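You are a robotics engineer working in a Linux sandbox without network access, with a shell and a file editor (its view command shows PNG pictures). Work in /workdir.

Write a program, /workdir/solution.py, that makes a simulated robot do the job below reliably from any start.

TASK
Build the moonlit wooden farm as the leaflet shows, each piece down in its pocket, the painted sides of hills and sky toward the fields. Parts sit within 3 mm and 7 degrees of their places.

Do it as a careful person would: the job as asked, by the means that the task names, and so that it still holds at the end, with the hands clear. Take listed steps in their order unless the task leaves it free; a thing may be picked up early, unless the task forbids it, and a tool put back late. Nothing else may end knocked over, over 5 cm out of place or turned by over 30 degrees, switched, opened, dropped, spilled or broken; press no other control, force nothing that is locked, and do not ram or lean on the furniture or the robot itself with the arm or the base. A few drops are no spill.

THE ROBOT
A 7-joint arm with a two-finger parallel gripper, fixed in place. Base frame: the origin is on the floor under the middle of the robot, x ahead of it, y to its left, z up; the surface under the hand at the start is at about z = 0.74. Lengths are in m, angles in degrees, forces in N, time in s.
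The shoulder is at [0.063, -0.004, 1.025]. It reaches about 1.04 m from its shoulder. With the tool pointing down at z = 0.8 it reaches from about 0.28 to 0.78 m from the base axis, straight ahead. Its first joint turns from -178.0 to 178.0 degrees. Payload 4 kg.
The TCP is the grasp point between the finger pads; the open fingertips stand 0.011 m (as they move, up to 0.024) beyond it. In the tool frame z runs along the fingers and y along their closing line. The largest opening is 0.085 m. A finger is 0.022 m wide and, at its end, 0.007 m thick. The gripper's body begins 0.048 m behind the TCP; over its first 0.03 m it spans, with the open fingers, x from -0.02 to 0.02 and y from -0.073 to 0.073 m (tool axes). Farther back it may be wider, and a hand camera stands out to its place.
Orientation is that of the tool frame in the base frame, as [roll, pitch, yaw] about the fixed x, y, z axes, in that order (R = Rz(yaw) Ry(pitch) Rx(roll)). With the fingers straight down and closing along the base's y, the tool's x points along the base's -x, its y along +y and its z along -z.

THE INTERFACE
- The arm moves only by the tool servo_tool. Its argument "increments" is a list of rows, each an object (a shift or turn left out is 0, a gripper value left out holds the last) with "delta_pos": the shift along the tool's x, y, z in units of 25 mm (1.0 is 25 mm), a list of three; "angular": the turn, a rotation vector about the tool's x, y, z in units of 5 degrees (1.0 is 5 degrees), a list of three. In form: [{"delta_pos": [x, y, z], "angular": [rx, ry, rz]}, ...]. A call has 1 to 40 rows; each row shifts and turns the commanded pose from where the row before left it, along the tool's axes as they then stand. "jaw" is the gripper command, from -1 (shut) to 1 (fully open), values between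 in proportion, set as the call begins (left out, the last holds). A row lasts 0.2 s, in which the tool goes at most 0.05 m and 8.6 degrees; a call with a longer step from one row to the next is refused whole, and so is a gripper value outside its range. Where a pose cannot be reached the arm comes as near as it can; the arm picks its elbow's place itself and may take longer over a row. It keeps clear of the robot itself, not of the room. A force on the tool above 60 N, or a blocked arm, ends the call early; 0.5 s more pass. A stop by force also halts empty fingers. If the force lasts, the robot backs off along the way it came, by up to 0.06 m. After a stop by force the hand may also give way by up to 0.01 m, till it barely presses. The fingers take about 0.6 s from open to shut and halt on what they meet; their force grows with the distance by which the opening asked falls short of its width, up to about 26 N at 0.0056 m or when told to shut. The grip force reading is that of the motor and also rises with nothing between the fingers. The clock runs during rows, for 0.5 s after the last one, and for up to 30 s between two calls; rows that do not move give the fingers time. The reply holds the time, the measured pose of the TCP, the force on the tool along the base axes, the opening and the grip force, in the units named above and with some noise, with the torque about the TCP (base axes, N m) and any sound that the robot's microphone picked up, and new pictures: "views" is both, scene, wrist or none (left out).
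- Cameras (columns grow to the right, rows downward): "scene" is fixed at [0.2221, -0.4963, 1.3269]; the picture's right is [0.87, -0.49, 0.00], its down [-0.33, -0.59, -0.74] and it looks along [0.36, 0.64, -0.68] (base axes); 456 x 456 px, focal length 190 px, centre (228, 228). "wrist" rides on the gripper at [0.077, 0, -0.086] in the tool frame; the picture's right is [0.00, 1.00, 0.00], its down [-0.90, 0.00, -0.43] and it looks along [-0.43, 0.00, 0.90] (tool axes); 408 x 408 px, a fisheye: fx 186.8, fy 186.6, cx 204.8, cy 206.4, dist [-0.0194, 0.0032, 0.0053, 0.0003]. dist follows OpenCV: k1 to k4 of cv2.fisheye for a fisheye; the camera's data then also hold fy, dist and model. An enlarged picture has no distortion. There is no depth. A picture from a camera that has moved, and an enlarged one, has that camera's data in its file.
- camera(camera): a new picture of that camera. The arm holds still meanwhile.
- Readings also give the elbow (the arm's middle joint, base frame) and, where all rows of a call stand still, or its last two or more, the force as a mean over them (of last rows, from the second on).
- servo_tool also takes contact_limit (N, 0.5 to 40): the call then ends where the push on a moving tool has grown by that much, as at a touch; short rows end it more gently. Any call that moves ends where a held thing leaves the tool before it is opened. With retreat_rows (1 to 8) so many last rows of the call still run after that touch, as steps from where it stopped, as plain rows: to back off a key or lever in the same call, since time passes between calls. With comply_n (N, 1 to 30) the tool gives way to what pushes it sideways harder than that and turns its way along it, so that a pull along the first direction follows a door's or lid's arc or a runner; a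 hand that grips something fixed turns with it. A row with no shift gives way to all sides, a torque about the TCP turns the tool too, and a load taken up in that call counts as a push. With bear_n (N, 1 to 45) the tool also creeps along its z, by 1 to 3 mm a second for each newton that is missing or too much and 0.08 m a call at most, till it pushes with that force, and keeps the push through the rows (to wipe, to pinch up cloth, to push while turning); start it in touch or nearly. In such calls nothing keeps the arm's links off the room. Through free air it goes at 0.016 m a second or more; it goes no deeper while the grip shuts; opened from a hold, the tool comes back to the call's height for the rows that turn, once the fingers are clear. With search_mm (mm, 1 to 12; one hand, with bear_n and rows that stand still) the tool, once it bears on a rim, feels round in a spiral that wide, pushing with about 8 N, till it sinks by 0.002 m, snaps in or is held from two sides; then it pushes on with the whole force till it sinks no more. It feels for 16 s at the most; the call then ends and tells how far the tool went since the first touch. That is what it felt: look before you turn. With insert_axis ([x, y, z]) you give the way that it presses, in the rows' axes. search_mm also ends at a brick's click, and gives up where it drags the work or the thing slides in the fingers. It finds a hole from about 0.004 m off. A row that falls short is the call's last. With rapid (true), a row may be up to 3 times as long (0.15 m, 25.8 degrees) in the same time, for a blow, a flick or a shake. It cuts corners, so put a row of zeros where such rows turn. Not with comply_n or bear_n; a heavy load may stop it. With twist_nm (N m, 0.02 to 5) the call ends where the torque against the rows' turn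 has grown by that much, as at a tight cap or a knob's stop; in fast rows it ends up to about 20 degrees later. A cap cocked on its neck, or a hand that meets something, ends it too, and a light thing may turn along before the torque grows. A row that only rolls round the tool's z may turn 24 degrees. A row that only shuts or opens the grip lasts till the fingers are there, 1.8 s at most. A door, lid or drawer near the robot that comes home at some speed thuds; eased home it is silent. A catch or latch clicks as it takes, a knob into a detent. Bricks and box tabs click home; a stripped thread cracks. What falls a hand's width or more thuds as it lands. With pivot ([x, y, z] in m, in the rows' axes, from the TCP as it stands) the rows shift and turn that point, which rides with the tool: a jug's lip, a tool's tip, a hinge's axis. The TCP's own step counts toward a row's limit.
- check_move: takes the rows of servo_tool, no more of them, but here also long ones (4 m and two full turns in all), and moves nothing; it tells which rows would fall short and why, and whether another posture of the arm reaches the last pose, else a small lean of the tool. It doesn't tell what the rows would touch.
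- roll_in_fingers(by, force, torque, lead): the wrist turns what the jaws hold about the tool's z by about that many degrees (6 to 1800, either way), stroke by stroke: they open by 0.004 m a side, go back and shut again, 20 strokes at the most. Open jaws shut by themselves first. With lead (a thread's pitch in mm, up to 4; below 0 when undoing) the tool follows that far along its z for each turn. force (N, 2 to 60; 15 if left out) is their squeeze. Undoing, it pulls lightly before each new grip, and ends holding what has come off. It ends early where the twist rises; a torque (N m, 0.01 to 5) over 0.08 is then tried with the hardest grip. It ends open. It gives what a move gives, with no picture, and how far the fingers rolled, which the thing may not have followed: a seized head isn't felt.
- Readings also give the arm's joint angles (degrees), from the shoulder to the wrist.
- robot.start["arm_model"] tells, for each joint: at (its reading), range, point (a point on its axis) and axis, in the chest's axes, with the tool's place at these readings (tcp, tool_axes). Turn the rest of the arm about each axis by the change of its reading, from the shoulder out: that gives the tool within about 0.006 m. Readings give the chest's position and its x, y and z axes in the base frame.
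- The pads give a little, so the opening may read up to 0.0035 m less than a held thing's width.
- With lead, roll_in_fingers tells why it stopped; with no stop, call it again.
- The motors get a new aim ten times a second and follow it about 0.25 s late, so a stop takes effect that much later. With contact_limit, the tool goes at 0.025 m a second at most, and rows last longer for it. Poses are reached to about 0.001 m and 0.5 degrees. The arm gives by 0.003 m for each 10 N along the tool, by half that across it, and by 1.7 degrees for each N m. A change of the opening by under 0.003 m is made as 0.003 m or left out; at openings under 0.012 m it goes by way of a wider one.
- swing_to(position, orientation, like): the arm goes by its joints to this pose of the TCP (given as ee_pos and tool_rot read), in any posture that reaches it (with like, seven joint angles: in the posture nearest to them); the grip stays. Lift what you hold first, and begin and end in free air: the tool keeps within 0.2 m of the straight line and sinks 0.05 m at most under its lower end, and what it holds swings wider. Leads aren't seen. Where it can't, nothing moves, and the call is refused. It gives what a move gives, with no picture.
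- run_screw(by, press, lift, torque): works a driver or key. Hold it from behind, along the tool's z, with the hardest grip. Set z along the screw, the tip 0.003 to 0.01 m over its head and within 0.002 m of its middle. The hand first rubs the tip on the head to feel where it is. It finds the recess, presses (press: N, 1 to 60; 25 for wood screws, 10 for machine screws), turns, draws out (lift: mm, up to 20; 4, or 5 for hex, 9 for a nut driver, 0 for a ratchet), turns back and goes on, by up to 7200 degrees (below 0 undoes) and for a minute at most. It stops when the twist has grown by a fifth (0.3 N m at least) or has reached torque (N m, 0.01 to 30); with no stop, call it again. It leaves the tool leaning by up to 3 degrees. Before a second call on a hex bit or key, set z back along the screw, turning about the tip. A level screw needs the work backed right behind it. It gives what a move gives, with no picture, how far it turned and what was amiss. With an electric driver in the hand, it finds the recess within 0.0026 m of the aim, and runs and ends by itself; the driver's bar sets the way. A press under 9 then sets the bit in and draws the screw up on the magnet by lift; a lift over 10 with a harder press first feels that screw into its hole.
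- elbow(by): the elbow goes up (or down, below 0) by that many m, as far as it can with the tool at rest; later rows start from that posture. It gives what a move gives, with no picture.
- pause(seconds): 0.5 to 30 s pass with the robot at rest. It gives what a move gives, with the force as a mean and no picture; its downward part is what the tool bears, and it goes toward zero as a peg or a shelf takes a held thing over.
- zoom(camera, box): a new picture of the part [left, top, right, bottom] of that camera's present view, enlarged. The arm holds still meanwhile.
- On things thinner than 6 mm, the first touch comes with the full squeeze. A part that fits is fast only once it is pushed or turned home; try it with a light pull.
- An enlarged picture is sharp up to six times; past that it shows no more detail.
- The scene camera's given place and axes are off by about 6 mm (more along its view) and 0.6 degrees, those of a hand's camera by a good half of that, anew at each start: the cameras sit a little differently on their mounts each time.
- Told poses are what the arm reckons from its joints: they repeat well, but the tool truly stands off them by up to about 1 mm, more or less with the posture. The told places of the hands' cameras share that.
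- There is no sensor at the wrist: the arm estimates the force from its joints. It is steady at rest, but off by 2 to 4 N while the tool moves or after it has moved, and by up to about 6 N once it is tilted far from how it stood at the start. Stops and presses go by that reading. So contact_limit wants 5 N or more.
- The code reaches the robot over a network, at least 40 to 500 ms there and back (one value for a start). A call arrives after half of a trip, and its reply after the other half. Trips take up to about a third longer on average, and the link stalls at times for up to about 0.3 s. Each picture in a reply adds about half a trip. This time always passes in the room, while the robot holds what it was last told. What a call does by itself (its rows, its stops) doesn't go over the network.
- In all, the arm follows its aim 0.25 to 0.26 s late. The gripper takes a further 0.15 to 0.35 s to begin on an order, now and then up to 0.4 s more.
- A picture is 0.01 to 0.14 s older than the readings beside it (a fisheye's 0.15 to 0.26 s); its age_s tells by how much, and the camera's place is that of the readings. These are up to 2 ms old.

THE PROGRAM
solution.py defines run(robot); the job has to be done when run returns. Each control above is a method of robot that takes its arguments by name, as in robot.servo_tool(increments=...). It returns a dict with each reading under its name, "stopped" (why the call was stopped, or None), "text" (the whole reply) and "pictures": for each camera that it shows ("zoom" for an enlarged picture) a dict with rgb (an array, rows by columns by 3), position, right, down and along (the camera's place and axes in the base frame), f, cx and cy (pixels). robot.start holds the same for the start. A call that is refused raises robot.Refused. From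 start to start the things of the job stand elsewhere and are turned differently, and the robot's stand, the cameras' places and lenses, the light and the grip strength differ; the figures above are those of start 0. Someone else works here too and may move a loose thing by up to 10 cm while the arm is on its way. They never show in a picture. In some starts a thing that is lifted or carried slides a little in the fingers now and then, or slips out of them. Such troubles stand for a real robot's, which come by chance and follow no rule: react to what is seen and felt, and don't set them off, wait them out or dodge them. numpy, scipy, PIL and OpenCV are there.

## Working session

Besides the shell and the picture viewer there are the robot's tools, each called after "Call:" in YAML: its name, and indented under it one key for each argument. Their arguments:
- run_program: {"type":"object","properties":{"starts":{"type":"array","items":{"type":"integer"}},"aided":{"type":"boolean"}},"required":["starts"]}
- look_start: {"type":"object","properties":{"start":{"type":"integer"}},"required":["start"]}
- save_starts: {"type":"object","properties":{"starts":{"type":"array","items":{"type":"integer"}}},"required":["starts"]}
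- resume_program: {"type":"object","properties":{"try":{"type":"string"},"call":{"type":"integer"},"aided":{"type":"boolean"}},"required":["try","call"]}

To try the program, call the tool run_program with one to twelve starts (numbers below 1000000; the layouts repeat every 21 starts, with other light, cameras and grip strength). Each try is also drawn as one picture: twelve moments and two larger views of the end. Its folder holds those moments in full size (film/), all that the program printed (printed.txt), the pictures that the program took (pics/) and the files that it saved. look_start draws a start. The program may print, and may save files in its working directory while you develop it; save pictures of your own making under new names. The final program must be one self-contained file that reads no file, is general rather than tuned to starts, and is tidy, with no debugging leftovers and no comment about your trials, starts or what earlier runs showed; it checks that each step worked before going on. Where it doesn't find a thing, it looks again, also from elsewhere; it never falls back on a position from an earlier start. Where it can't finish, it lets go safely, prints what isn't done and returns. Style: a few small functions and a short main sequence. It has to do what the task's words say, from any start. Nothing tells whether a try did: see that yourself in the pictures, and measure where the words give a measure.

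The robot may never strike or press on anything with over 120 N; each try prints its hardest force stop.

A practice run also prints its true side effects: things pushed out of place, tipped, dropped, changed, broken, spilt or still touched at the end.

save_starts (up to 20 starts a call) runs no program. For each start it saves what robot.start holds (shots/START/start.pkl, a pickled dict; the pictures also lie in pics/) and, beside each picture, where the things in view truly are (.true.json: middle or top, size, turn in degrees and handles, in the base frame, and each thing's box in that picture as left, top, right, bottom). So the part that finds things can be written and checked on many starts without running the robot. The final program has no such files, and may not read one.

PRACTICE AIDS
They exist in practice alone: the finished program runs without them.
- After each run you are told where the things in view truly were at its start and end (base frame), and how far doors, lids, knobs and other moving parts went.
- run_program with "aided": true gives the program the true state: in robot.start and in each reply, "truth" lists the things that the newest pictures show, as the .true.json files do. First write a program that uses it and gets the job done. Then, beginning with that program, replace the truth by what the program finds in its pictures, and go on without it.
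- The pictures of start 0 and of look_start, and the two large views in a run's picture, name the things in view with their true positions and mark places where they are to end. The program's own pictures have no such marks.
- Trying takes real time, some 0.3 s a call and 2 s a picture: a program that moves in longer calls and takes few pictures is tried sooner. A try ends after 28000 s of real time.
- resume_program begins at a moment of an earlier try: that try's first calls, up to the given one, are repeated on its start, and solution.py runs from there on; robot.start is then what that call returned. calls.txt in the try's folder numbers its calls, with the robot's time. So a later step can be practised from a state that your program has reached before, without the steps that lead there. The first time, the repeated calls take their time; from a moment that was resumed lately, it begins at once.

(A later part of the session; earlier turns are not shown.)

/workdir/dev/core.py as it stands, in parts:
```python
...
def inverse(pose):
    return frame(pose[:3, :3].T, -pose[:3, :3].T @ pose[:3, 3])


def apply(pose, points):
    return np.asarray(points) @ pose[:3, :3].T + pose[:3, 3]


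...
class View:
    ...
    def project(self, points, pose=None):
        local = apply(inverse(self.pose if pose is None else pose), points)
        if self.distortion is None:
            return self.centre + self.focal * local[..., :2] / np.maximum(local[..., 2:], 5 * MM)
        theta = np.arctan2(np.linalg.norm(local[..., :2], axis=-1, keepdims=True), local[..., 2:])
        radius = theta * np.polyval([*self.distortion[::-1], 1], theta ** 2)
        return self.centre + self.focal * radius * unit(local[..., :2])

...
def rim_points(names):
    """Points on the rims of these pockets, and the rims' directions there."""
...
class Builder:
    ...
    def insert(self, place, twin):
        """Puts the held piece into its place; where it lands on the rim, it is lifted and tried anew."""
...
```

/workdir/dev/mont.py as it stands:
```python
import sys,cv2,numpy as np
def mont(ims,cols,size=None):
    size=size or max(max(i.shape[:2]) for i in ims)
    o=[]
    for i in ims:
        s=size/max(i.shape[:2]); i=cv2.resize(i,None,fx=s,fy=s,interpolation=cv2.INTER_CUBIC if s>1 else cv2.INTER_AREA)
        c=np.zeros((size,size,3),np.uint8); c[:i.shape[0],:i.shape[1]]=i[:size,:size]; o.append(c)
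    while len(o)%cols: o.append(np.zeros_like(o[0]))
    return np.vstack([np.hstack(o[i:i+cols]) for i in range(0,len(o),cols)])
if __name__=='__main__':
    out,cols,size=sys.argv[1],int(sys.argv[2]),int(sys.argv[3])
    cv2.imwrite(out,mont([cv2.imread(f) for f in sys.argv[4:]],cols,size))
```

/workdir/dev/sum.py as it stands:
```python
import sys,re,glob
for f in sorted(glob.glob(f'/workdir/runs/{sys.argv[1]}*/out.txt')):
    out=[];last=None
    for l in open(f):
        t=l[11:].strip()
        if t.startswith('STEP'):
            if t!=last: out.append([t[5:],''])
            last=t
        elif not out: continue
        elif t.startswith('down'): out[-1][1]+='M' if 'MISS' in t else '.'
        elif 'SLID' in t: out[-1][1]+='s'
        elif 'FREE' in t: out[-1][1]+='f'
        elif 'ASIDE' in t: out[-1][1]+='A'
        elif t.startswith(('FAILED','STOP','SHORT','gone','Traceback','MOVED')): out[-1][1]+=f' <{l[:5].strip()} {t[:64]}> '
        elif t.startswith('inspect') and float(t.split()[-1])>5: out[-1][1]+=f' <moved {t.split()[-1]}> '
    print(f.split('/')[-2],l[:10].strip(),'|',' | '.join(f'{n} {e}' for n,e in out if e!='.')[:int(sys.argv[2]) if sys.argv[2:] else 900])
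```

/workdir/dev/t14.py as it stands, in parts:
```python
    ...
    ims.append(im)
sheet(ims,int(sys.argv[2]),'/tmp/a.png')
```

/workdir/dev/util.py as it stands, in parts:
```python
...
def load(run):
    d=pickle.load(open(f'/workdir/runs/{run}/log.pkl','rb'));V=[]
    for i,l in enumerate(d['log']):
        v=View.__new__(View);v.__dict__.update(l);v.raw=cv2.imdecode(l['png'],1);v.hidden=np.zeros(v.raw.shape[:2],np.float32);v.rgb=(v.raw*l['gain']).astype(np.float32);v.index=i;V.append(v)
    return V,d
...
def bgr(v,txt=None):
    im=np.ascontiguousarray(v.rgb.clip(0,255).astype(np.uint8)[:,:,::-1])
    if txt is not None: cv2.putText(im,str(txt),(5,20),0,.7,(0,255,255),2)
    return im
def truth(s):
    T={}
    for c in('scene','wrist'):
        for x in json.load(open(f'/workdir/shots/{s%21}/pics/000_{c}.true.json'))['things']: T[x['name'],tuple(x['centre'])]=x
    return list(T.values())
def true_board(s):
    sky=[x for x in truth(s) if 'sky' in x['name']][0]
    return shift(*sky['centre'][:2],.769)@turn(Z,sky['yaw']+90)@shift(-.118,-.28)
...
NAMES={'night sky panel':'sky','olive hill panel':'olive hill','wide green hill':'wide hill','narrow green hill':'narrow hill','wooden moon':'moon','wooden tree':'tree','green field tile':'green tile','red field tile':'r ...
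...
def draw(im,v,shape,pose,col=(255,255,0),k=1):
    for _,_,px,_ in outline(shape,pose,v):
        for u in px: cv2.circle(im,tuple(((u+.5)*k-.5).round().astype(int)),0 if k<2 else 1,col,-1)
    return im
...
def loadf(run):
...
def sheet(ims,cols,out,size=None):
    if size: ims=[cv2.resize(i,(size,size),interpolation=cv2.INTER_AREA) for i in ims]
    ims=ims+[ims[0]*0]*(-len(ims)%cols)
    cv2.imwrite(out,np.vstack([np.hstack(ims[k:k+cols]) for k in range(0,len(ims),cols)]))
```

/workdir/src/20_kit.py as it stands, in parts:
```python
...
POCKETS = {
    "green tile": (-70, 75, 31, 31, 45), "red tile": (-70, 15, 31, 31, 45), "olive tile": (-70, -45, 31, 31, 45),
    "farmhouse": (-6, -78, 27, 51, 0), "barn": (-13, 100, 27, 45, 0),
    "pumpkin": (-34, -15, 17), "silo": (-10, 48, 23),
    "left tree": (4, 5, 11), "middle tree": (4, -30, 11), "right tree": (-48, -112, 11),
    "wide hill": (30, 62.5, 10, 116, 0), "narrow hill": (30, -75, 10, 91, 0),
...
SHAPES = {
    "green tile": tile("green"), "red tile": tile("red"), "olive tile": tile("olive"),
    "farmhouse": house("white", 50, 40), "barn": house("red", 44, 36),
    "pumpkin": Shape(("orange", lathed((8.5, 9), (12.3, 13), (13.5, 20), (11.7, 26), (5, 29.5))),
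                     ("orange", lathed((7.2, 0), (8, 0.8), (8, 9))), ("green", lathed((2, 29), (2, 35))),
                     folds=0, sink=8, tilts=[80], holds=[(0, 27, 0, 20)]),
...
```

Call:
run_program:
  starts: [0,1,2,4,5,7,8,13]

```text
start 0: the program ran to its end; ended at 1020 s after 704 calls; force stops 0; side effects: none; picture: runs/018_start0/film.png
truly, at the start (base frame, m): night sky panel middle [0.593, 0.326, 0.823], turned -90.0 degrees; olive hill panel middle [0.538, 0.326, 0.801], turned -90.0 degrees; wide green hill middle [0.483, 0.388, 0.79], turned -90.0 degrees; narrow green hill middle [0.483, 0.256, 0.789], turned -90.0 degrees; wooden moon middle [0.418, 0.416, 0.821], turned -90.0 degrees; wooden tree middle [0.363, 0.414, 0.782], turned 59.0 degrees; wooden tree middle [0.418, 0.291, 0.786], turned -90.0 degrees; green field tile middle [0.368, 0.3, 0.758], turned 6.0 degrees; red field tile middle [0.341, 0.25, 0.758], turned -154.0 degrees; olive field tile middle [0.336, 0.183, 0.758], turned 89.0 degrees; wooden barn middle [0.385, -0.187, 0.769], turned 136.0 degrees; barn roof middle [0.304, -0.34, 0.76], turned -174.0 degrees; wooden farmhouse middle [0.465, -0.285, 0.771], turned -87.0 degrees; farmhouse roof middle [0.283, 0.052, 0.76], turned -142.0 degrees; wooden chimney middle [0.51, -0.385, 0.746], turned 70.0 degrees; wooden silo middle [0.505, -0.178, 0.78], turned -107.0 degrees
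truly, at the end (base frame, m): night sky panel middle [0.566, 0.047, 0.831], turned -90.0 degrees; olive hill panel middle [0.528, 0.047, 0.809], turned -90.0 degrees; wide green hill middle [0.506, 0.11, 0.798], turned -90.0 degrees; narrow green hill middle [0.507, -0.028, 0.797], turned -90.0 degrees; wooden moon middle [0.547, 0.012, 0.829], turned -90.0 degrees; wooden tree middle [0.481, 0.017, 0.794], turned 90.0 degrees; wooden tree middle [0.48, 0.052, 0.794], turned -136.0 degrees; wooden tree middle [0.429, -0.065, 0.794], turned -57.0 degrees; green field tile middle [0.406, 0.122, 0.77], turned -45.0 degrees; red field tile middle [0.407, 0.062, 0.77], turned 135.0 degrees; olive field tile middle [0.406, 0.002, 0.77], turned 45.0 degrees; wooden barn middle [0.463, 0.147, 0.781], turned -90.0 degrees; barn roof middle [0.463, 0.147, 0.808], turned -90.0 degrees; wooden farmhouse middle [0.471, -0.031, 0.783], turned -90.0 degrees; farmhouse roof middle [0.471, -0.032, 0.813], turned -90.0 degrees; wooden chimney middle [0.471, -0.032, 0.825], turned 91.0 degrees
not done: ['farmhouse', 'silo']

start 1: the program ran to its end; ended at 1728 s after 942 calls; force stops 0; side effects: none; picture: runs/018_start1/film.png
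truly, at the start (base frame, m): night sky panel middle [0.721, -0.26, 0.823], turned -135.0 degrees; olive hill panel middle [0.682, -0.221, 0.801], turned -135.0 degrees; wide green hill middle [0.687, -0.138, 0.79], turned -135.0 degrees; narrow green hill middle [0.593, -0.231, 0.789], turned -135.0 degrees; wooden moon middle [0.66, -0.072, 0.821], turned -135.0 degrees; wooden tree middle [0.389, -0.221, 0.782], turned -67.0 degrees; wooden tree middle [0.673, -0.468, 0.752], turned -148.0 degrees; wooden tree middle [0.682, -0.363, 0.773], turned 69.0 degrees; green field tile middle [0.75, -0.305, 0.749], turned -89.0 degrees; red field tile middle [0.607, -0.005, 0.758], turned -70.0 degrees; olive field tile middle [0.528, -0.139, 0.758], turned 29.0 degrees; wooden barn middle [0.124, -0.467, 0.769], turned -146.0 degrees; barn roof middle [0.199, -0.6, 0.76], turned 120.0 degrees; wooden farmhouse middle [0.244, -0.723, 0.771], turned 104.0 degrees; farmhouse roof middle [0.157, -0.403, 0.761], turned -35.0 degrees; wooden chimney middle [0.214, -0.465, 0.763], turned 37.0 degrees
truly, at the end (base frame, m): night sky panel middle [0.504, -0.438, 0.831], turned -135.0 degrees; olive hill panel middle [0.477, -0.411, 0.809], turned -135.0 degrees; wide green hill middle [0.505, -0.352, 0.798], turned -135.0 degrees; narrow green hill middle [0.409, -0.449, 0.797], turned -135.0 degrees; wooden moon middle [0.466, -0.449, 0.829], turned -135.0 degrees; wooden tree middle [0.446, -0.374, 0.794], turned -76.0 degrees; wooden tree middle [0.327, -0.42, 0.794], turned 1.0 degrees; wooden tree middle [0.422, -0.398, 0.794], turned 136.0 degrees; green field tile middle [0.444, -0.272, 0.77], turned -90.0 degrees; red field tile middle [0.402, -0.315, 0.77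], turned -90.0 degrees; olive field tile middle [0.359, -0.357, 0.77], turned 0.0 degrees; wooden barn middle [0.502, -0.295, 0.781], turned -135.0 degrees; barn roof middle [0.501, -0.295, 0.808], turned -135.0 degrees; wooden farmhouse middle [0.381, -0.426, 0.783], turned 45.0 degrees; farmhouse roof middle [0.381, -0.426, 0.813], turned 45.0 degrees; wooden chimney middle [0.381, -0.426, 0.825], turned 45.0 degrees
not done: []

start 2: the program ran to its end; ended at 1020 s after 654 calls; force stops 0; side effects: none; picture: runs/018_start2/film.png
truly, at the start (base frame, m): night sky panel middle [0.685, -0.154, 0.823], turned -135.0 degrees; olive hill panel middle [0.646, -0.115, 0.801], turned -135.0 degrees; wide green hill middle [0.651, -0.032, 0.79], turned -135.0 degrees; narrow green hill middle [0.558, -0.125, 0.789], turned -135.0 degrees; wooden moon middle [0.625, 0.034, 0.821], turned -135.0 degrees; wooden tree middle [0.579, -0.012, 0.786], turned -135.0 degrees; wooden tree middle [0.524, -0.029, 0.782], turned 2.0 degrees; wooden tree middle [0.621, -0.376, 0.752], turned -63.0 degrees; green field tile middle [0.489, 0.013, 0.758], turned -114.0 degrees; red field tile middle [0.588, 0.076, 0.758], turned -58.0 degrees; olive field tile middle [0.409, -0.074, 0.758], turned 180.0 degrees; wooden barn middle [0.002, -0.385, 0.765], turned -69.0 degrees; barn roof middle [0.138, -0.556, 0.76], turned -144.0 degrees; wooden farmhouse middle [0.156, -0.397, 0.771], turned 146.0 degrees; farmhouse roof middle [0.268, -0.514, 0.761], turned -78.0 degrees; wooden silo middle [0.092, -0.39, 0.78], turned 131.0 degrees
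truly, at the end (base frame, m): night sky panel middle [0.468, -0.332, 0.831], turned -135.0 degrees; olive hill panel middle [0.442, -0.305, 0.809], turned -135.0 degrees; wide green hill middle [0.47, -0.246, 0.798], turned -135.0 degrees; narrow green hill middle [0.373, -0.343, 0.797], turned -135.0 degrees; wooden moon middle [0.43, -0.344, 0.829], turned -135.0 degrees; wooden tree middle [0.386, -0.293, 0.794], turned -169.0 degrees; wooden tree middle [0.411, -0.268, 0.794], turned -30.0 degrees; wooden tree middle [0.291, -0.314, 0.794], turned -120.0 degrees; green field tile middle [0.408, -0.167, 0.77], turned 180.0 degrees; red field tile middle [0.366, -0.209, 0.77], turned 180.0 degrees; olive field tile middle [0.324, -0.251, 0.77], turned 180.0 degrees; wooden barn middle [0.467, -0.189, 0.781], turned 45.0 degrees; barn roof middle [0.467, -0.188, 0.808], turned -135.0 degrees; wooden farmhouse middle [0.346, -0.32, 0.783], turned -135.0 degrees; farmhouse roof middle [0.346, -0.32, 0.813], turned -135.0 degrees; wooden chimney middle [0.347, -0.32, 0.825], turned -45.0 degrees
not done: []

start 4: the program ran to its end; ended at 2222 s after 1167 calls; force stops 0; side effects: none; picture: runs/018_start4/film.png
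truly, at the start (base frame, m): night sky panel middle [0.543, 0.276, 0.823], turned -90.0 degrees; olive hill panel middle [0.488, 0.276, 0.801], turned -90.0 degrees; wide green hill middle [0.433, 0.338, 0.79], turned -90.0 degrees; narrow green hill middle [0.433, 0.206, 0.789], turned -90.0 degrees; wooden moon middle [0.368, 0.366, 0.821], turned -90.0 degrees; wooden tree middle [0.391, 0.301, 0.775], turned -131.0 degrees; wooden tree middle [0.59, 0.08, 0.773], turned 49.0 degrees; wooden tree middle [0.368, 0.181, 0.786], turned -90.0 degrees; green field tile middle [0.29, 0.287, 0.758], turned -54.0 degrees; red field tile middle [0.284, 0.079, 0.758], turned 48.0 degrees; olive field tile middle [0.291, 0.137, 0.758], turned 147.0 degrees; wooden barn middle [0.273, -0.106, 0.769], turned 19.0 degrees; barn roof middle [0.249, -0.18, 0.76], turned 174.0 degrees; wooden farmhouse middle [0.376, -0.285, 0.771], turned -84.0 degrees; farmhouse roof middle [0.504, -0.226, 0.761], turned -149.0 degrees; wooden chimney middle [0.328, -0.41, 0.763], turned -96.0 degrees
truly, at the end (base frame, m): night sky panel middle [0.517, -0.001, 0.831], turned -90.0 degrees; olive hill panel middle [0.479, -0.002, 0.809], turned -90.0 degrees; wide green hill middle [0.457, 0.06, 0.798], turned -90.0 degrees; narrow green hill middle [0.457, -0.077, 0.797], turned -90.0 degrees; wooden moon middle [0.497, -0.037, 0.829], turned -90.0 degrees; wooden tree middle [0.379, -0.114, 0.794], turned -78.0 degrees; wooden tree middle [0.431, 0.003, 0.794], turned 42.0 degrees; wooden tree middle [0.431, -0.032, 0.794], turned -132.0 degrees; green field tile middle [0.357, 0.073, 0.77], turned -135.0 degrees; red field tile middle [0.357, 0.013, 0.77], turned 45.0 degrees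; olive field tile middle [0.357, -0.047, 0.77], turned 135.0 degrees; wooden barn middle [0.413, 0.098, 0.781], turned 90.0 degrees; barn roof middle [0.413, 0.098, 0.808], turned -90.0 degrees; wooden farmhouse middle [0.421, -0.08, 0.783], turned -90.0 degrees; farmhouse roof middle [0.422, -0.08, 0.813], turned -90.0 degrees; wooden chimney middle [0.421, -0.08, 0.825], turned -90.0 degrees
not done: ['farmhouse', 'chimney']

start 5: the program ran to its end; ended at 2217 s after 1572 calls; force stops 0; side effects: none; picture: runs/018_start5/film.png
truly, at the start (base frame, m): night sky panel middle [0.685, -0.154, 0.823], turned -135.0 degrees; olive hill panel middle [0.646, -0.115, 0.801], turned -135.0 degrees; wide green hill middle [0.651, -0.032, 0.79], turned -135.0 degrees; narrow green hill middle [0.558, -0.125, 0.789], turned -135.0 degrees; wooden moon middle [0.625, 0.034, 0.821], turned -135.0 degrees; wooden tree middle [0.346, -0.137, 0.782], turned 94.0 degrees; wooden tree middle [0.5, 0.016, 0.782], turned -96.0 degrees; wooden tree middle [0.441, -0.072, 0.782], turned -112.0 degrees; green field tile middle [0.383, -0.084, 0.758], turned 82.0 degrees; red field tile middle [0.588, 0.078, 0.758], turned -64.0 degrees; olive field tile middle [0.459, -0.026, 0.758], turned -135.0 degrees; wooden barn middle [0.254, -0.583, 0.769], turned 157.0 degrees; barn roof middle [0.02, -0.481, 0.758], turned -149.0 degrees; wooden farmhouse middle [0.032, -0.392, 0.771], turned 21.0 degrees; farmhouse roof middle [0.16, -0.306, 0.761], turned 100.0 degrees; wooden chimney middle [0.204, -0.198, 0.754], turned -117.0 degrees
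truly, at the end (base frame, m): night sky panel middle [0.472, -0.327, 0.831], turned -134.0 degrees; olive hill panel middle [0.444, -0.3, 0.809], turned -134.0 degrees; wide green hill middle [0.472, -0.24, 0.798], turned -134.0 degrees; narrow green hill middle [0.376, -0.339, 0.797], turned -134.0 degrees; wooden moon middle [0.434, -0.339, 0.829], turned -134.0 degrees; wooden tree middle [0.389, -0.289, 0.794], turned 77.0 degrees; wooden tree middle [0.413, -0.264, 0.794], turned -134.0 degrees; wooden tree middle [0.295, -0.312, 0.794], turned -149.0 degrees; green field tile middle [0.408, -0.163, 0.77], turned 91.0 degrees; red field tile middle [0.366, -0.205, 0.77], turned -179.0 degrees; olive field tile middle [0.325, -0.248, 0.77], turned -179.0 degrees; wooden barn middle [0.467, -0.184, 0.781], turned -134.0 degrees; barn roof middle [0.468, -0.184, 0.808], turned -134.0 degrees; wooden farmhouse middle [0.349, -0.317, 0.783], turned 46.0 degrees; farmhouse roof middle [0.349, -0.317, 0.813], turned 46.0 degrees; wooden chimney middle [0.349, -0.317, 0.825], turned -134.0 degrees
not done: ['farmhouse', 'chimney', 'sky']

start 7: the program ran to its end; ended at 2527 s after 1595 calls; force stops 0; side effects: none; picture: runs/018_start7/film.png
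truly, at the start (base frame, m): night sky panel middle [0.543, 0.376, 0.823], turned -90.0 degrees; olive hill panel middle [0.488, 0.376, 0.801], turned -90.0 degrees; wide green hill middle [0.433, 0.438, 0.79], turned -90.0 degrees; narrow green hill middle [0.433, 0.306, 0.789], turned -90.0 degrees; wooden moon middle [0.368, 0.466, 0.821], turned -90.0 degrees; wooden tree middle [0.368, 0.401, 0.786], turned -90.0 degrees; wooden tree middle [0.294, 0.108, 0.782], turned -135.0 degrees; green field tile middle [0.315, 0.407, 0.758], turned 160.0 degrees; red field tile middle [0.294, 0.471, 0.758], turned 40.0 degrees; olive field tile middle [0.279, 0.197, 0.758], turned 47.0 degrees; wooden barn middle [0.384, -0.114, 0.769], turned 53.0 degrees; barn roof middle [0.227, -0.165, 0.756], turned -83.0 degrees; wooden farmhouse middle [0.424, -0.298, 0.771], turned 12.0 degrees; farmhouse roof middle [0.391, -0.209, 0.761], turned 32.0 degrees; wooden chimney middle [0.394, -0.334, 0.746], turned 93.0 degrees; wooden silo middle [0.556, 0.084, 0.78], turned 102.0 degrees
truly, at the end (base frame, m): night sky panel middle [0.516, 0.097, 0.831], turned -90.0 degrees; olive hill panel middle [0.478, 0.097, 0.809], turned -90.0 degrees; wide green hill middle [0.456, 0.159, 0.798], turned -90.0 degrees; narrow green hill middle [0.456, 0.022, 0.797], turned -90.0 degrees; wooden moon middle [0.497, 0.062, 0.829], turned -90.0 degrees; wooden tree middle [0.43, 0.101, 0.794], turned -150.0 degrees; wooden tree middle [0.379, -0.016, 0.794], turned 152.0 degrees; wooden tree middle [0.43, 0.066, 0.794], turned -151.0 degrees; green field tile middle [0.357, 0.171, 0.77], turned 135.0 degrees; red field tile middle [0.356, 0.111, 0.77], turned -45.0 degrees; olive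 field tile middle [0.356, 0.051, 0.77], turned 45.0 degrees; wooden barn middle [0.413, 0.197, 0.781], turned 90.0 degrees; barn roof middle [0.413, 0.197, 0.808], turned 90.0 degrees; wooden farmhouse middle [0.42, 0.018, 0.783], turned 90.0 degrees; farmhouse roof middle [0.42, 0.019, 0.813], turned 90.0 degrees; wooden chimney middle [0.378, -0.179, 0.755], turned 20.0 degrees
not done: ['chimney']

start 8: the program ran to its end; ended at 1510 s after 1016 calls; force stops 0; side effects: none; picture: runs/018_start8/film.png
truly, at the start (base frame, m): night sky panel middle [0.685, -0.295, 0.823], turned -135.0 degrees; olive hill panel middle [0.646, -0.256, 0.801], turned -135.0 degrees; wide green hill middle [0.651, -0.173, 0.79], turned -135.0 degrees; narrow green hill middle [0.558, -0.267, 0.789], turned -135.0 degrees; wooden moon middle [0.625, -0.107, 0.821], turned -135.0 degrees; wooden tree middle [0.677, -0.354, 0.773], turned -96.0 degrees; wooden tree middle [0.506, -0.187, 0.782], turned -4.0 degrees; wooden tree middle [0.567, -0.481, 0.773], turned -130.0 degrees; green field tile middle [0.517, -0.129, 0.758], turned -135.0 degrees; red field tile middle [0.547, -0.064, 0.758], turned -180.0 degrees; olive field tile middle [0.402, -0.225, 0.758], turned -144.0 degrees; wooden barn middle [0.071, -0.468, 0.767], turned 172.0 degrees; barn roof middle [0.25, -0.656, 0.76], turned -64.0 degrees; wooden farmhouse middle [0.185, -0.7, 0.771], turned 104.0 degrees; farmhouse roof middle [0.001, -0.543, 0.76], turned 141.0 degrees; wooden silo middle [0.049, -0.593, 0.78], turned -46.0 degrees
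truly, at the end (base frame, m): night sky panel middle [0.469, -0.473, 0.831], turned -135.0 degrees; olive hill panel middle [0.441, -0.447, 0.809], turned -135.0 degrees; wide green hill middle [0.47, -0.387, 0.798], turned -135.0 degrees; narrow green hill middle [0.373, -0.485, 0.797], turned -135.0 degrees; wooden moon middle [0.431, -0.485, 0.829], turned -135.0 degrees; wooden tree middle [0.291, -0.456, 0.794], turned -135.0 degrees; wooden tree middle [0.411, -0.41, 0.794], turned -28.0 degrees; wooden tree middle [0.386, -0.434, 0.794], turned -132.0 degrees; green field tile middle [0.408, -0.308, 0.77], turned -180.0 degrees; red field tile middle [0.366, -0.35, 0.77], turned 90.0 degrees; olive field tile middle [0.324, -0.393, 0.77], turned 180.0 degrees; wooden barn middle [0.467, -0.33, 0.781], turned -135.0 degrees; barn roof middle [0.467, -0.33, 0.808], turned 45.0 degrees; wooden farmhouse middle [0.346, -0.461, 0.783], turned 45.0 degrees; farmhouse roof middle [0.345, -0.46, 0.813], turned -135.0 degrees; wooden chimney middle [0.346, -0.46, 0.825], turned -135.0 degrees
not done: []

start 13: the program ran to its end; ended at 1095 s after 760 calls; force stops 0; side effects: none; picture: runs/018_start13/film.png
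truly, at the start (base frame, m): night sky panel middle [0.685, -0.224, 0.823], turned -135.0 degrees; olive hill panel middle [0.646, -0.185, 0.801], turned -135.0 degrees; wide green hill middle [0.651, -0.103, 0.79], turned -135.0 degrees; narrow green hill middle [0.558, -0.196, 0.789], turned -135.0 degrees; wooden moon middle [0.625, -0.037, 0.821], turned -135.0 degrees; wooden tree middle [0.397, -0.164, 0.782], turned 57.0 degrees; wooden tree middle [0.537, -0.125, 0.786], turned -135.0 degrees; wooden tree middle [0.356, -0.186, 0.782], turned -32.0 degrees; green field tile middle [0.508, -0.047, 0.758], turned -135.0 degrees; red field tile middle [0.558, 0.002, 0.758], turned -135.0 degrees; olive field tile middle [0.441, -0.113, 0.758], turned -156.0 degrees; wooden barn middle [0.146, -0.643, 0.769], turned 55.0 degrees; barn roof middle [0.232, -0.545, 0.76], turned -15.0 degrees; wooden farmhouse middle [0.231, -0.629, 0.771], turned 125.0 degrees; farmhouse roof middle [0.141, -0.475, 0.761], turned 90.0 degrees; wooden chimney middle [0.126, -0.605, 0.763], turned -75.0 degrees
truly, at the end (base frame, m): night sky panel middle [0.469, -0.403, 0.831], turned -135.0 degrees; olive hill panel middle [0.442, -0.376, 0.809], turned -135.0 degrees; wide green hill middle [0.47, -0.317, 0.798], turned -135.0 degrees; narrow green hill middle [0.373, -0.414, 0.797], turned -135.0 degrees; wooden moon middle [0.43, -0.414, 0.829], turned -135.0 degrees; wooden tree middle [0.291, -0.384, 0.794], turned 60.0 degrees; wooden tree middle [0.386, -0.363, 0.794], turned -165.0 degrees; wooden tree middle [0.411, -0.339, 0.794], turned -46.0 degrees; green field tile middle [0.408, -0.237, 0.77], turned -180.0 degrees; red field tile middle [0.366, -0.28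, 0.77], turned 90.0 degrees; olive field tile middle [0.323, -0.322, 0.77], turned -180.0 degrees; wooden barn middle [0.466, -0.26, 0.781], turned 45.0 degrees; barn roof middle [0.466, -0.26, 0.808], turned 45.0 degrees; wooden farmhouse middle [0.345, -0.391, 0.783], turned -135.0 degrees; farmhouse roof middle [0.346, -0.391, 0.813], turned 45.0 degrees; wooden chimney middle [0.346, -0.391, 0.825], turned -45.0 degrees
not done: ['farmhouse', 'silo', 'chimney']
```

```bash
cd /workdir && python3 dev/sum.py 018 900
```

```text
018_start0 1020 v207 | red tile s. | barn Ms. | farmhouse roof f. | barn roof  <moved 9.75> . | right tree  <587 STOP None [-0.8, 1.3, -0.1] []>  <587 SHORT 14.91 0.63 [18.9, 76.9, -22.0, 1.1, 10.2, 118.3, -35.4]> . | chimney A.. | olive hill  <781 STOP stopped in row 11: the held thing left the tool; the comman>  <781 FAILED stopped in row 11: the held thing left the tool; the comm>  <817 gone farmhouse 463.97>  <817 gone silo 243.30> . | sky . <950 FAILED the sky does not sit home> MMs.
018_start1 1727 v272 | green tile A.. | red tile .. | silo  <moved 56.73> A.A.. | middle tree A.A.. <moved 28.43> A. <moved 11.49> A.. | right tree A.A.. | sky . <1633 FAILED the sky does not sit home> M. <1716 FAILED the sky does not sit home> 
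018_start13 1094 v250 | chimney . <610 FAILED the chimney does not sit home>  <615 FAILED the chimney is not where it was>  <641 gone farmhouse 464.16>  <641 FAILED the chimney is not in sight>  <672 FAILED the chimney is not in sight>  <698 FAILED the chimney is not in sight>  <728 gone silo 240.94>  <728 FAILED the chimney is not in sight>  <754 FAILED the chimney is not in sight>  <781 FAILED the chimney is not in sight>  <810 FAILED the chimney is not in sight>  <836 FAILED the chimney is not in sight>  | olive hill  <927 STOP stopped in row 2: the held thing left the tool; the command>  <927 FAILED stopped in row 2: the held thing left the tool; the comma> . | moon M.
018_start2 1019 v183 | right tree A.A.. | moon . <939 FAILED the moon does not sit home>  <moved 7.15> .
018_start4 2220 v315 | left tree . <692 FAILED the tree does not sit home>  | middle tree . <747 FAILED the tree does not sit home>  | right tree A. <moved 10.86> A.. <915 FAILED the tree does not sit home>  | chimney . <969 FAILED the chimney does not sit home>  <976 FAILED the chimney is not where it was>  <1016 gone farmhouse 467.46>  <1016 FAILED the chimney is not in sight>  <1063 FAILED the chimney is not in sight>  <1108 FAILED the chimney is not in sight>  <1152 FAILED the chimney is not in sight>  <1194 FAILED the chimney is not in sight>  <1241 FAILED the chimney is not in sight>  <1284 FAILED the chimney is not in sight>  <1328 FAILED the chimney is not in sight>  | olive hill sMMMMMMMMMMMMM <1805 FAILED the olive hill does not go in> MMMMMMMMs.. | sky . <2208 FAILED the sky does not sit home> 
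018_start5 2217 v421 | green tile M. | farmhouse  <moved 8.38> . | chimney . <666 FAILED the chimney does not sit home>  <671 FAILED the chimney is not where it was>  <700 gone farmhouse 462.66>  <700 FAILED the chimney is not in sight>  <731 FAILED the chimney is not in sight>  <766 FAILED the chimney is not in sight>  <798 FAILED the chimney is not in sight>  <830 FAILED the chimney is not in sight>  <862 FAILED the chimney is not in sight>  <893 FAILED the chimney is not in sight>  <926 FAILED the chimney is not in sight>  | narrow hill  <985 STOP stopped in row 2: the held thing left the tool; the command>  <985 FAILED stopped in row 2: the held thing left the tool; the comma> . | moon . <1152 FAILED the moon does not sit home>  <moved 6.74> . | sky MMMMMMMMMMMMM <1479 FAILED the sky does not go in> .MMMMMMMMMMMMM <1784 FAILED the sky does not go in> . <1825 STOP stopped in row 1: the held thing left the t
018_start7 2526 v421 | barn roof MMMMMMMMMMMMM <707 FAILED the barn roof does not go in> .MMMMMMMMMMMMM <909 FAILED the barn roof does not go in> .sMMMMMMMMMMMMM <1123 FAILED the barn roof does not go in> .MMMMMMMMMMMMM <1333 FAILED the barn roof does not go in> .MMMMMMMMMMMMM <1522 FAILED the barn roof does not go in> .AfM. | chimney A. <moved 29.27> A. <moved 28.00> A. <moved 28.00> A. <moved 28.01> A. <moved 28.08> A. <moved 28.07> A. <moved 27.77> A. <moved 27.70> A. <moved 27.74> A.
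018_start8 1510 v272 | olive tile M. | dome A. <moved 19.17> Af. <moved 19.35> Af. <moved 40.12> A. <moved 7.93> A. <moved 20.62> A. <moved 20.10> A.A.. | left tree . <894 FAILED the tree does not sit home>  | middle tree . <937 FAILED the tree does not sit home>  | right tree A.. | chimney .. | sky . <1344 FAILED the sky does not sit home> MMMMs. <1464 FAILED the sky does not sit home> .
```

```bash
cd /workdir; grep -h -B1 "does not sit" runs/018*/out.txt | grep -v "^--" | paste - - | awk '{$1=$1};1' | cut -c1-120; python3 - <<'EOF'
import re,glob,collections,numpy as np
np.set_printoptions(precision=1,suppress=True)
D=collections.defaultdict(list)
for f in glob.glob('runs/018*/out.txt'):
    for l in open(f):
        if 'STEP' in l: s=l.split('STEP')[1].strip()
        if ' seat ' in l:
            v=re.findall(r'\[([^\]]*)\]',l); D[s.split()[-1]].append([float(l.split()[3])*10]+list(map(float,(v[0]+' '+v[1]).split())))
for k,v in D.items(): v=np.array(v);print(k,len(v),v[:,0].min(),np.median(v,0),np.abs(v).max(0)[1:])
EOF
```

```text
950 v187 seat 0.83 [-0. 0.3 2.8] [0.2 0.2 0.1] 950 v187 FAILED the sky does not sit home
1633 v251 seat 0.80 [-0. 0.4 2.8] [-0.6 0. 0.4] 1633 v251 FAILED the sky does not sit home
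1716 v267 seat 0.86 [-0.2 -0.4 2.4] [-0.2 0.2 0.2] 1716 v267 FAILED the sky does not sit home
610 v120 seat 0.63 [1. 0.4 1.6] [ 5.7 -4.2 -0.6] 610 v120 FAILED the chimney does not sit home
939 v162 seat 0.05 [-3.5 0.2 -0.6] [-0.7 0.6 0.7] 939 v162 FAILED the moon does not sit home
692 v98 seat 0.88 [0.2 0. 2.9] [-0. 0.4 -2. ] 692 v98 FAILED the tree does not sit home
747 v107 seat 0.89 [0.2 0.1 2.6] [-0.1 0.1 0.9] 747 v107 FAILED the tree does not sit home
915 v124 seat 0.87 [-0. 0.2 2.7] [ 0.2 0.1 -1.7] 915 v124 FAILED the tree does not sit home
969 v134 seat 0.57 [-0.1 1. 2.7] [ 4.5 4.1 -0.8] 969 v134 FAILED the chimney does not sit home
2208 v310 seat 0.84 [-0.4 1. 2.7] [0.1 0.2 0.1] 2208 v310 FAILED the sky does not sit home
666 v122 seat 0.54 [0.9 0.5 1.9] [ 4.2 -4.7 -1. ] 666 v122 FAILED the chimney does not sit home
1152 v233 seat 0.50 [ 6.4 0.3 -4.8] [-0.1 6.3 -3.8] 1152 v233 FAILED the moon does not sit home
1912 v361 seat 0.88 [-0.4 0.3 2.9] [-0.1 0. -0. ] 1912 v361 FAILED the sky does not sit home
2045 v389 seat 0.86 [0.3 0.4 2.6] [-0.2 -0. 0.1] 2045 v389 FAILED the sky does not sit home
2214 v420 seat 0.86 [0.2 0.3 2.5] [ 0. -0. -0.] 2214 v420 FAILED the sky does not sit home
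894 v132 seat 0.90 [ 0.3 -0.1 2.3] [-0.1 0.3 0.8] 894 v132 FAILED the tree does not sit home
937 v141 seat 0.88 [-0. 0. 2.4] [0.2 0.2 1.4] 937 v141 FAILED the tree does not sit home
1344 v233 seat 0.57 [-0.5 3.3 2.9] [-2. 0.6 1. ] 1344 v233 FAILED the sky does not sit home
1464 v258 seat 0.89 [-0. 1.2 5.7] [-1.5 0.2 0.1] 1464 v258 FAILED the sky does not sit home
tile 26 8.6 [ 9.4  0.1  0.   0.3 -0.1  0.1  0. ] [0.8 0.6 1.4 1.9 1.6 0.4]
farmhouse 8 8.8 [ 9.6 -0.1 -0.2  0.3  0.1  0.3  0. ] [0.5 0.6 1.6 0.9 1.2 0.3]
barn 8 9.200000000000001 [ 9.3 -0.2 -0.3  0.4  0.3  0.3  0. ] [0.4 0.7 1.3 1.1 0.7 0.3]
pumpkin 8 9.1 [ 9.2  0.1 -0.2  0.3 -0.9  0.2  0.1] [0.4 0.5 0.9 1.4 1.  0.5]
silo 8 8.8 [ 9.3  0.2 -0.1 -0.1  0.  -0.1  0.3] [0.4 0.7 0.8 0.3 0.2 1.6]
dome 8 8.8 [ 9.2  0.1 -0.1 -0.3  0.2 -0.1 -0.5] [0.6 0.6 0.8 0.8 1.2 1.5]
roof 16 8.9 [ 9.3  0.1 -0.3  0.3  0.  -0.4  0. ] [0.6 0.8 0.8 0.7 1.3 0.5]
tree 27 8.6 [9.  0.  0.1 1.7 0.  0.2 0.2] [0.5 0.6 2.9 0.3 0.4 2. ]
hill 24 8.5 [ 9.1 -0.1  0.1  0.3 -0.2  0.2  0.1] [0.9 0.9 1.9 0.9 0.9 0.4]
moon 10 0.5 [ 8.4  0.   0.3  0.7 -0.1 -0.1  0.1] [6.4 3.1 4.8 2.6 6.3 3.8]
sky 14 5.699999999999999 [ 8.5 -0.2  0.3  2.5 -0.2  0.   0.1] [1.  3.3 5.7 2.  1.  1. ]
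chimney 8 5.4 [ 6.5  0.3  0.4  1.6  4.5 -2.9 -0.7] [1.1 1.  2.7 5.7 4.7 1.4]
```

```bash
cd /workdir && grep -A14 "STEP olive hill" runs/018_start4/out.txt | cut -c1-150 | head -13; grep -A12 "STEP sky" runs/018_start5/out.txt | cut -c1-150 | head -10; grep -h -B2 -A0 "STOP stopped" runs/018*/out.txt | cut -c1-200
```

```text
 1429 v214 STEP olive hill
 1444 v218   inspect 0.88 0.87 [ 61.3 278.9 -16.1] tilt 0 moved 0.27
 1444 v218   plan 53.61 [ -0.  35. 105.] pitch 0.00 twist 54 86
 1459 v220   grip 0.89 0.18 gap 9.30 9.00 [ 0.7 -0.3 -0.3 -0.  -0.1  0. ]
 1464 v222   inhand 0.83 0.88 0.71 SLID foot [ 0.2  0.1 -4.3] rot [-0.1  0.1 -0. ] gap 8.70
 1464 v223   board 0.97 [-0.32, -0.32, -0.32, 0.05]
 1482 v223   down n 0 [-0.4  0.2 -4.3] [-0.4  0.6 -4.3] [-0.3, 1.6, -0.7] j3 -11.40 MISS
 1485 v225   inhand 0.92 0.88 0.77  foot [-0.  -0.4 -0. ] rot [ 0.  -0.   0.1] gap 8.70
 1485 v226   board 0.84 [0.07, 0.07, 0.03, 0.0]
 1505 v226   down n 2 [-0.2  0.  -4.4] [-0.2  0.9 -4.4] [-1.2, 0.1, 1.3] j3 -11.80 MISS
 1508 v228   inhand 0.92 0.88 0.78  foot [-0.1 -0.2 -0. ] rot [ 0.1 -0.  -0. ] gap 8.70
 1508 v229   board 0.84 [0.03, 0.19, 0.05, 0.01]
 1536 v229   down n 7 [-0.1  0.6 -4.2] [-0.1  0.8 -4.2] [-0.3, 1.4, -1.0] j3 -12.50 MISS
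 1189 v240 STEP sky
 1196 v244   inspect 0.95 0.93 [116.6 279.4 -12.6] tilt 0 moved 0.94
 1196 v244   plan 30.03 [ -0.   -1.1 137.5] pitch 5.00 twist 59 84
 1206 v246   grip 0.91 0.06 gap 8.80 9.00 [ 0.1 -0.1 -0.4  0.  -0.2 -0.2]
 1211 v248   inhand 0.91 0.86 0.75  foot [ 0.7 -0.3 -0. ] rot [-0.1  0.2  0.1] gap 8.80
 1211 v249   board 1.00 [-0.35, 0.01, 0.02, 0.03]
 1232 v249   down n 7 [ 0.4 -0.6 -3.9] [ 0.2 -0.1 -3.7] [0.4, 0.7, -0.1] j3 -10.70 MISS
 1234 v251   inhand 0.91 0.87 0.77  foot [-0.1 -0.   0. ] rot [-0.1  0.   0.1] gap 8.80
 1234 v252   board 1.00 [0.02, 0.09, 0.03, 0.04]
 1255 v252   down n 7 [-0.7  0.6 -4.1] [ 0.1  0.3 -3.9] [2.3, 2.2, 1.6] j3 -11.10 MISS
  768 v144   plan 52.52 [ -0.  35. 105.] pitch 0.00 twist 53 80
  778 v146   grip 0.93 0.14 gap 9.10 9.00 [-0.3  0.4  0.7 -0.   0.2  0.2]
  781 v146   STOP stopped in row 11: the held thing left the tool; the commanded pose is now the measured one [-0.1, 0.7, 0.1] []
--
  916 v204   plan 69.23 [ -0.   35.  107.5] pitch 0.00 twist 60 86
  926 v206   grip 0.93 0.18 gap 8.90 9.00 [-0.1  0.6 -0.4  0.2 -0.2 -0.1]
  927 v206   STOP stopped in row 2: the held thing left the tool; the commanded pose is now the measured one [-0.5, 0.7, -0.9] []
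--
  974 v197   plan 31.79 [-0. -8. 77.] pitch 0.00 twist 60 94
  983 v198   grip 0.89 0.30 gap 9.20 9.00 [-1.1  0.1  0.4  0.1 -0.1  0.2]
  985 v198   STOP stopped in row 2: the held thing left the tool; the commanded pose is now the measured one [-0.4, 1.3, -0.1] []
--
 1813 v338   plan 40.34 [ -0.    0.  141.5] pitch 0.00 twist 59 84
 1823 v340   grip 0.86 0.10 gap 8.80 9.00 [ 0.2 -0.3 -0.6  0.1  0.2 -0. ]
 1825 v340   STOP stopped in row 1: the held thing left the tool; the commanded pose is now the measured one [0.4, 0.3, 0.3] []
```

```bash
cd /workdir && grep -h "SLID\|FREE" runs/018*/out.txt | awk '{$1=$1};1'| cut -c1-110; grep -A7 "STOP stopped" runs/018_start0/out.txt | grep "inspect\|find" | cut -c1-120; echo; grep -A5 "STEP barn roof" runs/018_start7/out.txt | cut -c1-130 | head -7;  grep -A5 "STEP chimney" runs/018_start7/out.txt | grep "inspect\|plan\|down" | cut -c1-130 | head -6; echo; grep -A5 "STEP dome" runs/018_start8/out.txt | grep "inspect\|plan" | cut -c1-130 | head -12
```

```text
163 v29 inhand 0.79 0.88 0.77 SLID foot [-0. -0.3 3.5] rot [ 0. -0. -0.] gap 30.10
274 v52 inhand 0.57 0.87 0.77 SLID foot [-0. -0.3 4. ] rot [-0. -0. 0.] gap 25.90
417 v81 inhand 0.74 0.70 0.76 FREE foot [ 0.3 0.6 -0. ] rot [ 0.4 1.9 -0.2] gap 31.80
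1000 v201 inhand 0.85 0.87 0.62 SLID foot [-0.2 0.3 0.9] rot [-0. -0.1 -0.1] gap 8.80
1464 v222 inhand 0.83 0.88 0.71 SLID foot [ 0.2 0.1 -4.3] rot [-0.1 0.1 -0. ] gap 8.70
2010 v277 inhand 0.84 0.85 0.77 SLID foot [0. 0.1 2.8] rot [ 0.1 -0. 0. ] gap 9.30
952 v173 inhand 0.47 0.48 0.39 SLID foot [ 0. -0.2 1.5] rot [ 0.1 0. -0.1] gap 30.80
1574 v302 inhand 0.40 0.29 0.66 FREE foot [ 1.4 -0.1 -1.3] rot [-0.1 10.2 0.1] gap 50.00
458 v77 inhand 0.68 0.60 0.69 FREE foot [-1.4 -0.2 0.4] rot [-0. -3.7 0. ] gap 25.50
501 v81 inhand 0.67 0.61 0.68 FREE foot [-1.1 -0.3 0.4] rot [-0.1 -4.3 0.1] gap 26.10
1437 v253 inhand 0.77 0.77 0.70 SLID foot [-0.1 0.2 6.7] rot [-0. -0. 0.] gap 8.70
  833 v158   inspect 0.90 0.90 [74.8 31.3  0.1] tilt 0 moved 0.54

  507 v83  STEP barn roof
  522 v85    inspect 0.92 0.92 [-197.5 -261.3  -22.6] tilt 0 moved 1.62
  522 v85    plan 60.59 [ 0.  -2.  28.3] pitch 5.00 twist -38 61
  532 v86    grip 0.48 0.17 gap 31.60 32.00 [-0.5 -0.2 -0.3  0.   0.1  0.1]
  540 v87    inhand 0.49 0.45 0.38  foot [ 0.2 -0.2  0.2] rot [ 0.1  0.  -0. ] gap 31.60
  540 v88    board 0.99 [0.04, -0.16, -0.03, -0.01]
--
 1783 v335   inspect 0.91 0.87 [ -30.8 -444.   -22.8] tilt 90 moved 0.93
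 1783 v335   plan ASIDE 97.19 [-22.   0.  16.] pitch 90.00 tilt 90.00
 1820 v337   down n 3 [ 0.2  0.2 -3.5] [-1.4  0.2 -0.1] [1.2, -1.2, 4.0] j3 41.30 
 1835 v339   inspect 0.94 0.91 [ -33.8 -275.8  -13.3] tilt 90 moved 29.27
 1835 v339   plan ASIDE 61.62 [-20.   0.  22.] pitch 90.00 tilt 90.00
 1868 v341   down n 2 [ 0.2  0.1 -2.4] [-0.3  0.1  0.4] [0.8, 0.1, 5.9] j3 58.30 

  386 v71    inspect 0.59 0.56 [ -67.8 -462.2  -13.2] tilt 120 moved 1.28
  386 v71    plan ASIDE 36.38 [-15.   -0.    1.5] pitch 110.00 tilt 90.00
  436 v75    inspect 0.67 0.85 [ -68.  -249.5    0.5] tilt 149 moved 19.17
  436 v75    plan ASIDE 54.92 [-14.4   4.    1.5] pitch 110.00 tilt 90.00
  479 v79    inspect 0.74 0.86 [ -64.7 -252.1    0.3] tilt 148 moved 19.35
  479 v79    plan ASIDE 53.44 [-13.3   6.8   1.5] pitch 110.00 tilt 90.00
  527 v83    inspect 0.01 0.85 [ -56.5 -231.3    0.2] tilt 148 moved 40.12
  527 v83    plan ASIDE 80.90 [-18.9  -3.    3.6] pitch 100.00 tilt 90.00
  570 v87    inspect 0.57 0.80 [ -75.8 -256.5   -3.4] tilt 120 moved 7.93
  570 v87    plan ASIDE 27.44 [-15.7  -0.    4.2] pitch 100.00 tilt 90.00
  616 v91    inspect 0.57 0.85 [ -66.6 -248.4    0.1] tilt 149 moved 20.62
  616 v91    plan ASIDE 68.19 [-18.2   1.5   0.4] pitch 110.00 tilt 90.00
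```

```bash
cd /workdir/dev && cat > t17.py <<'EOF'
"""t17.py COLS SIZE run:idx,idx run:idx ... -> /tmp/a.png (centre crops with overlays)"""
from util import *
ims=[]
for a in sys.argv[3:]:
    r,l=a.split(':');V,d=loadf(r.replace('_','_start'))
    for i in map(int,l.split(',')):
        im=bgr(V[i],f'{r}:{i}');last={}
        for tag,name,pose,idx in d['keep']:
            if i in idx and pose is not None and tag!='held0': last[name,tag=='find' and len(idx)>4 and len(last)]=pose
        for (name,_),pose in last.items():
            if name: draw(im,V[i],SHAPES[name],pose)
            else:
                for u in V[i].project(apply(pose,rim_points(POCKETS)[0])): cv2.circle(im,tuple(u.round().astype(int)),0,(255,255,0),-1)
        ims.append(im)
sheet(ims,int(sys.argv[1]),'/tmp/a.png',int(sys.argv[2]))
EOF
OMP_NUM_THREADS=1 python3 t17.py 4 360 018_7:84,85,86,87,335,336,338,339 018_8:70,71,74,75
```

```text
(no output)
```

View /tmp/a.png

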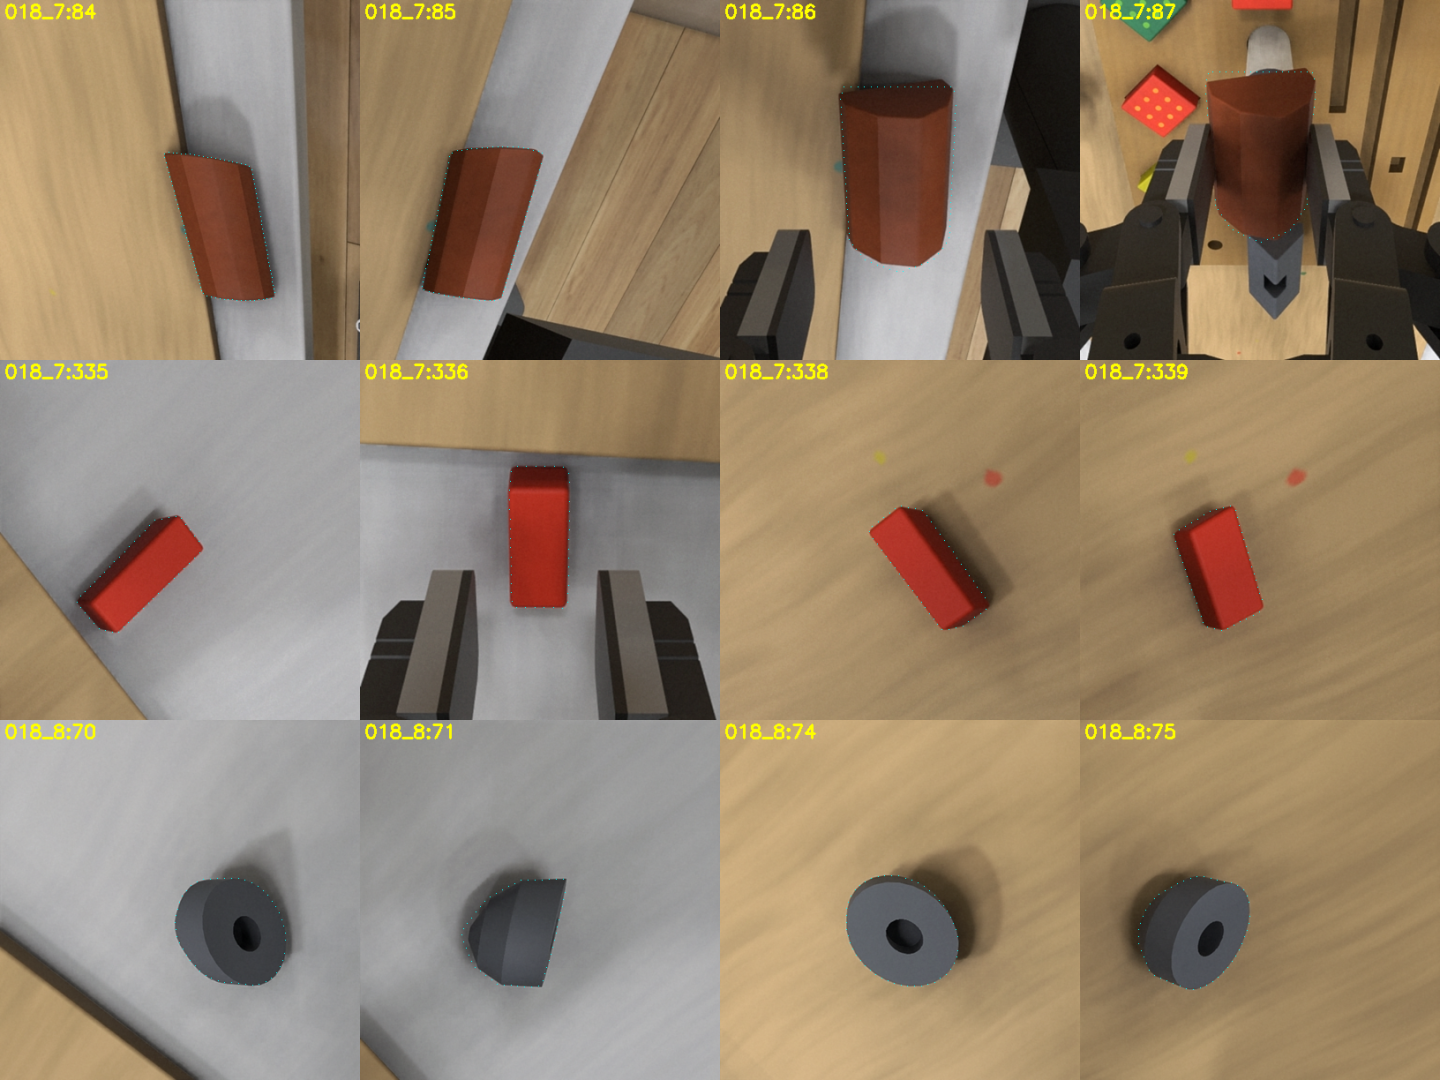

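```bash
cd /workdir/dev && cat > t18.py <<'EOF'
from util import *
import collections
R=sys.argv[1]
for r in sorted(glob.glob(f'/workdir/runs/{R}_*')):
    s=int(r.split('start')[1]);d=pickle.load(open(r+'/log.pkl','rb'));o=[]
    for tag,name,pose,idx in d['keep']:
        if tag=='board': break
        if tag=='find' and pose is not None:
            c=apply(pose,SHAPES[name].middle);T=[x for x in truth(s) if NAMES.get(x['name'])==name]
            if T:
                e=min(np.linalg.norm(c-x['centre']) for x in T)*1000
                if e>5: o.append((name,round(e),len(T)))
    print(s,o)
EOF
OMP_NUM_THREADS=1 python3 t18.py 018; python3 - <<'EOF'
import sys; sys.path.insert(0,'/workdir/dev')
from util import *
for s in range(21):
    for x in truth(s):
        if 'chimney' in x['name'] and x['tilt']>20: print(s,x, apply(inverse(true_board(s)),x['centre']))
EOF
```

```text
0 [('sky', 5, 1), ('tree', 216, 2), ('barn roof', 9, 1)]
1 [('sky', 7, 1)]
13 [('sky', 7, 1)]
2 [('sky', 7, 1)]
4 [('sky', 5, 1)]
5 [('sky', 6, 1), ('farmhouse', 9, 1)]
7 [('tree', 230, 2)]
8 [('sky', 6, 1)]
0 {'name': 'wooden chimney', 'centre': [0.51, -0.385, 0.746], 'size': [0.012, 0.012, 0.028], 'yaw': 70.0, 'tilt': 90, 'foot_top_z': [0.74, 0.752], 'box': [31, 217, 38, 222]} [ 0.04 -0.43 -0.02]
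7 {'name': 'wooden chimney', 'centre': [0.394, -0.334, 0.746], 'size': [0.012, 0.012, 0.028], 'yaw': 93.0, 'tilt': 90, 'foot_top_z': [0.74, 0.752], 'box': [5, 153, 12, 158]} [-0.03 -0.43 -0.02]
```

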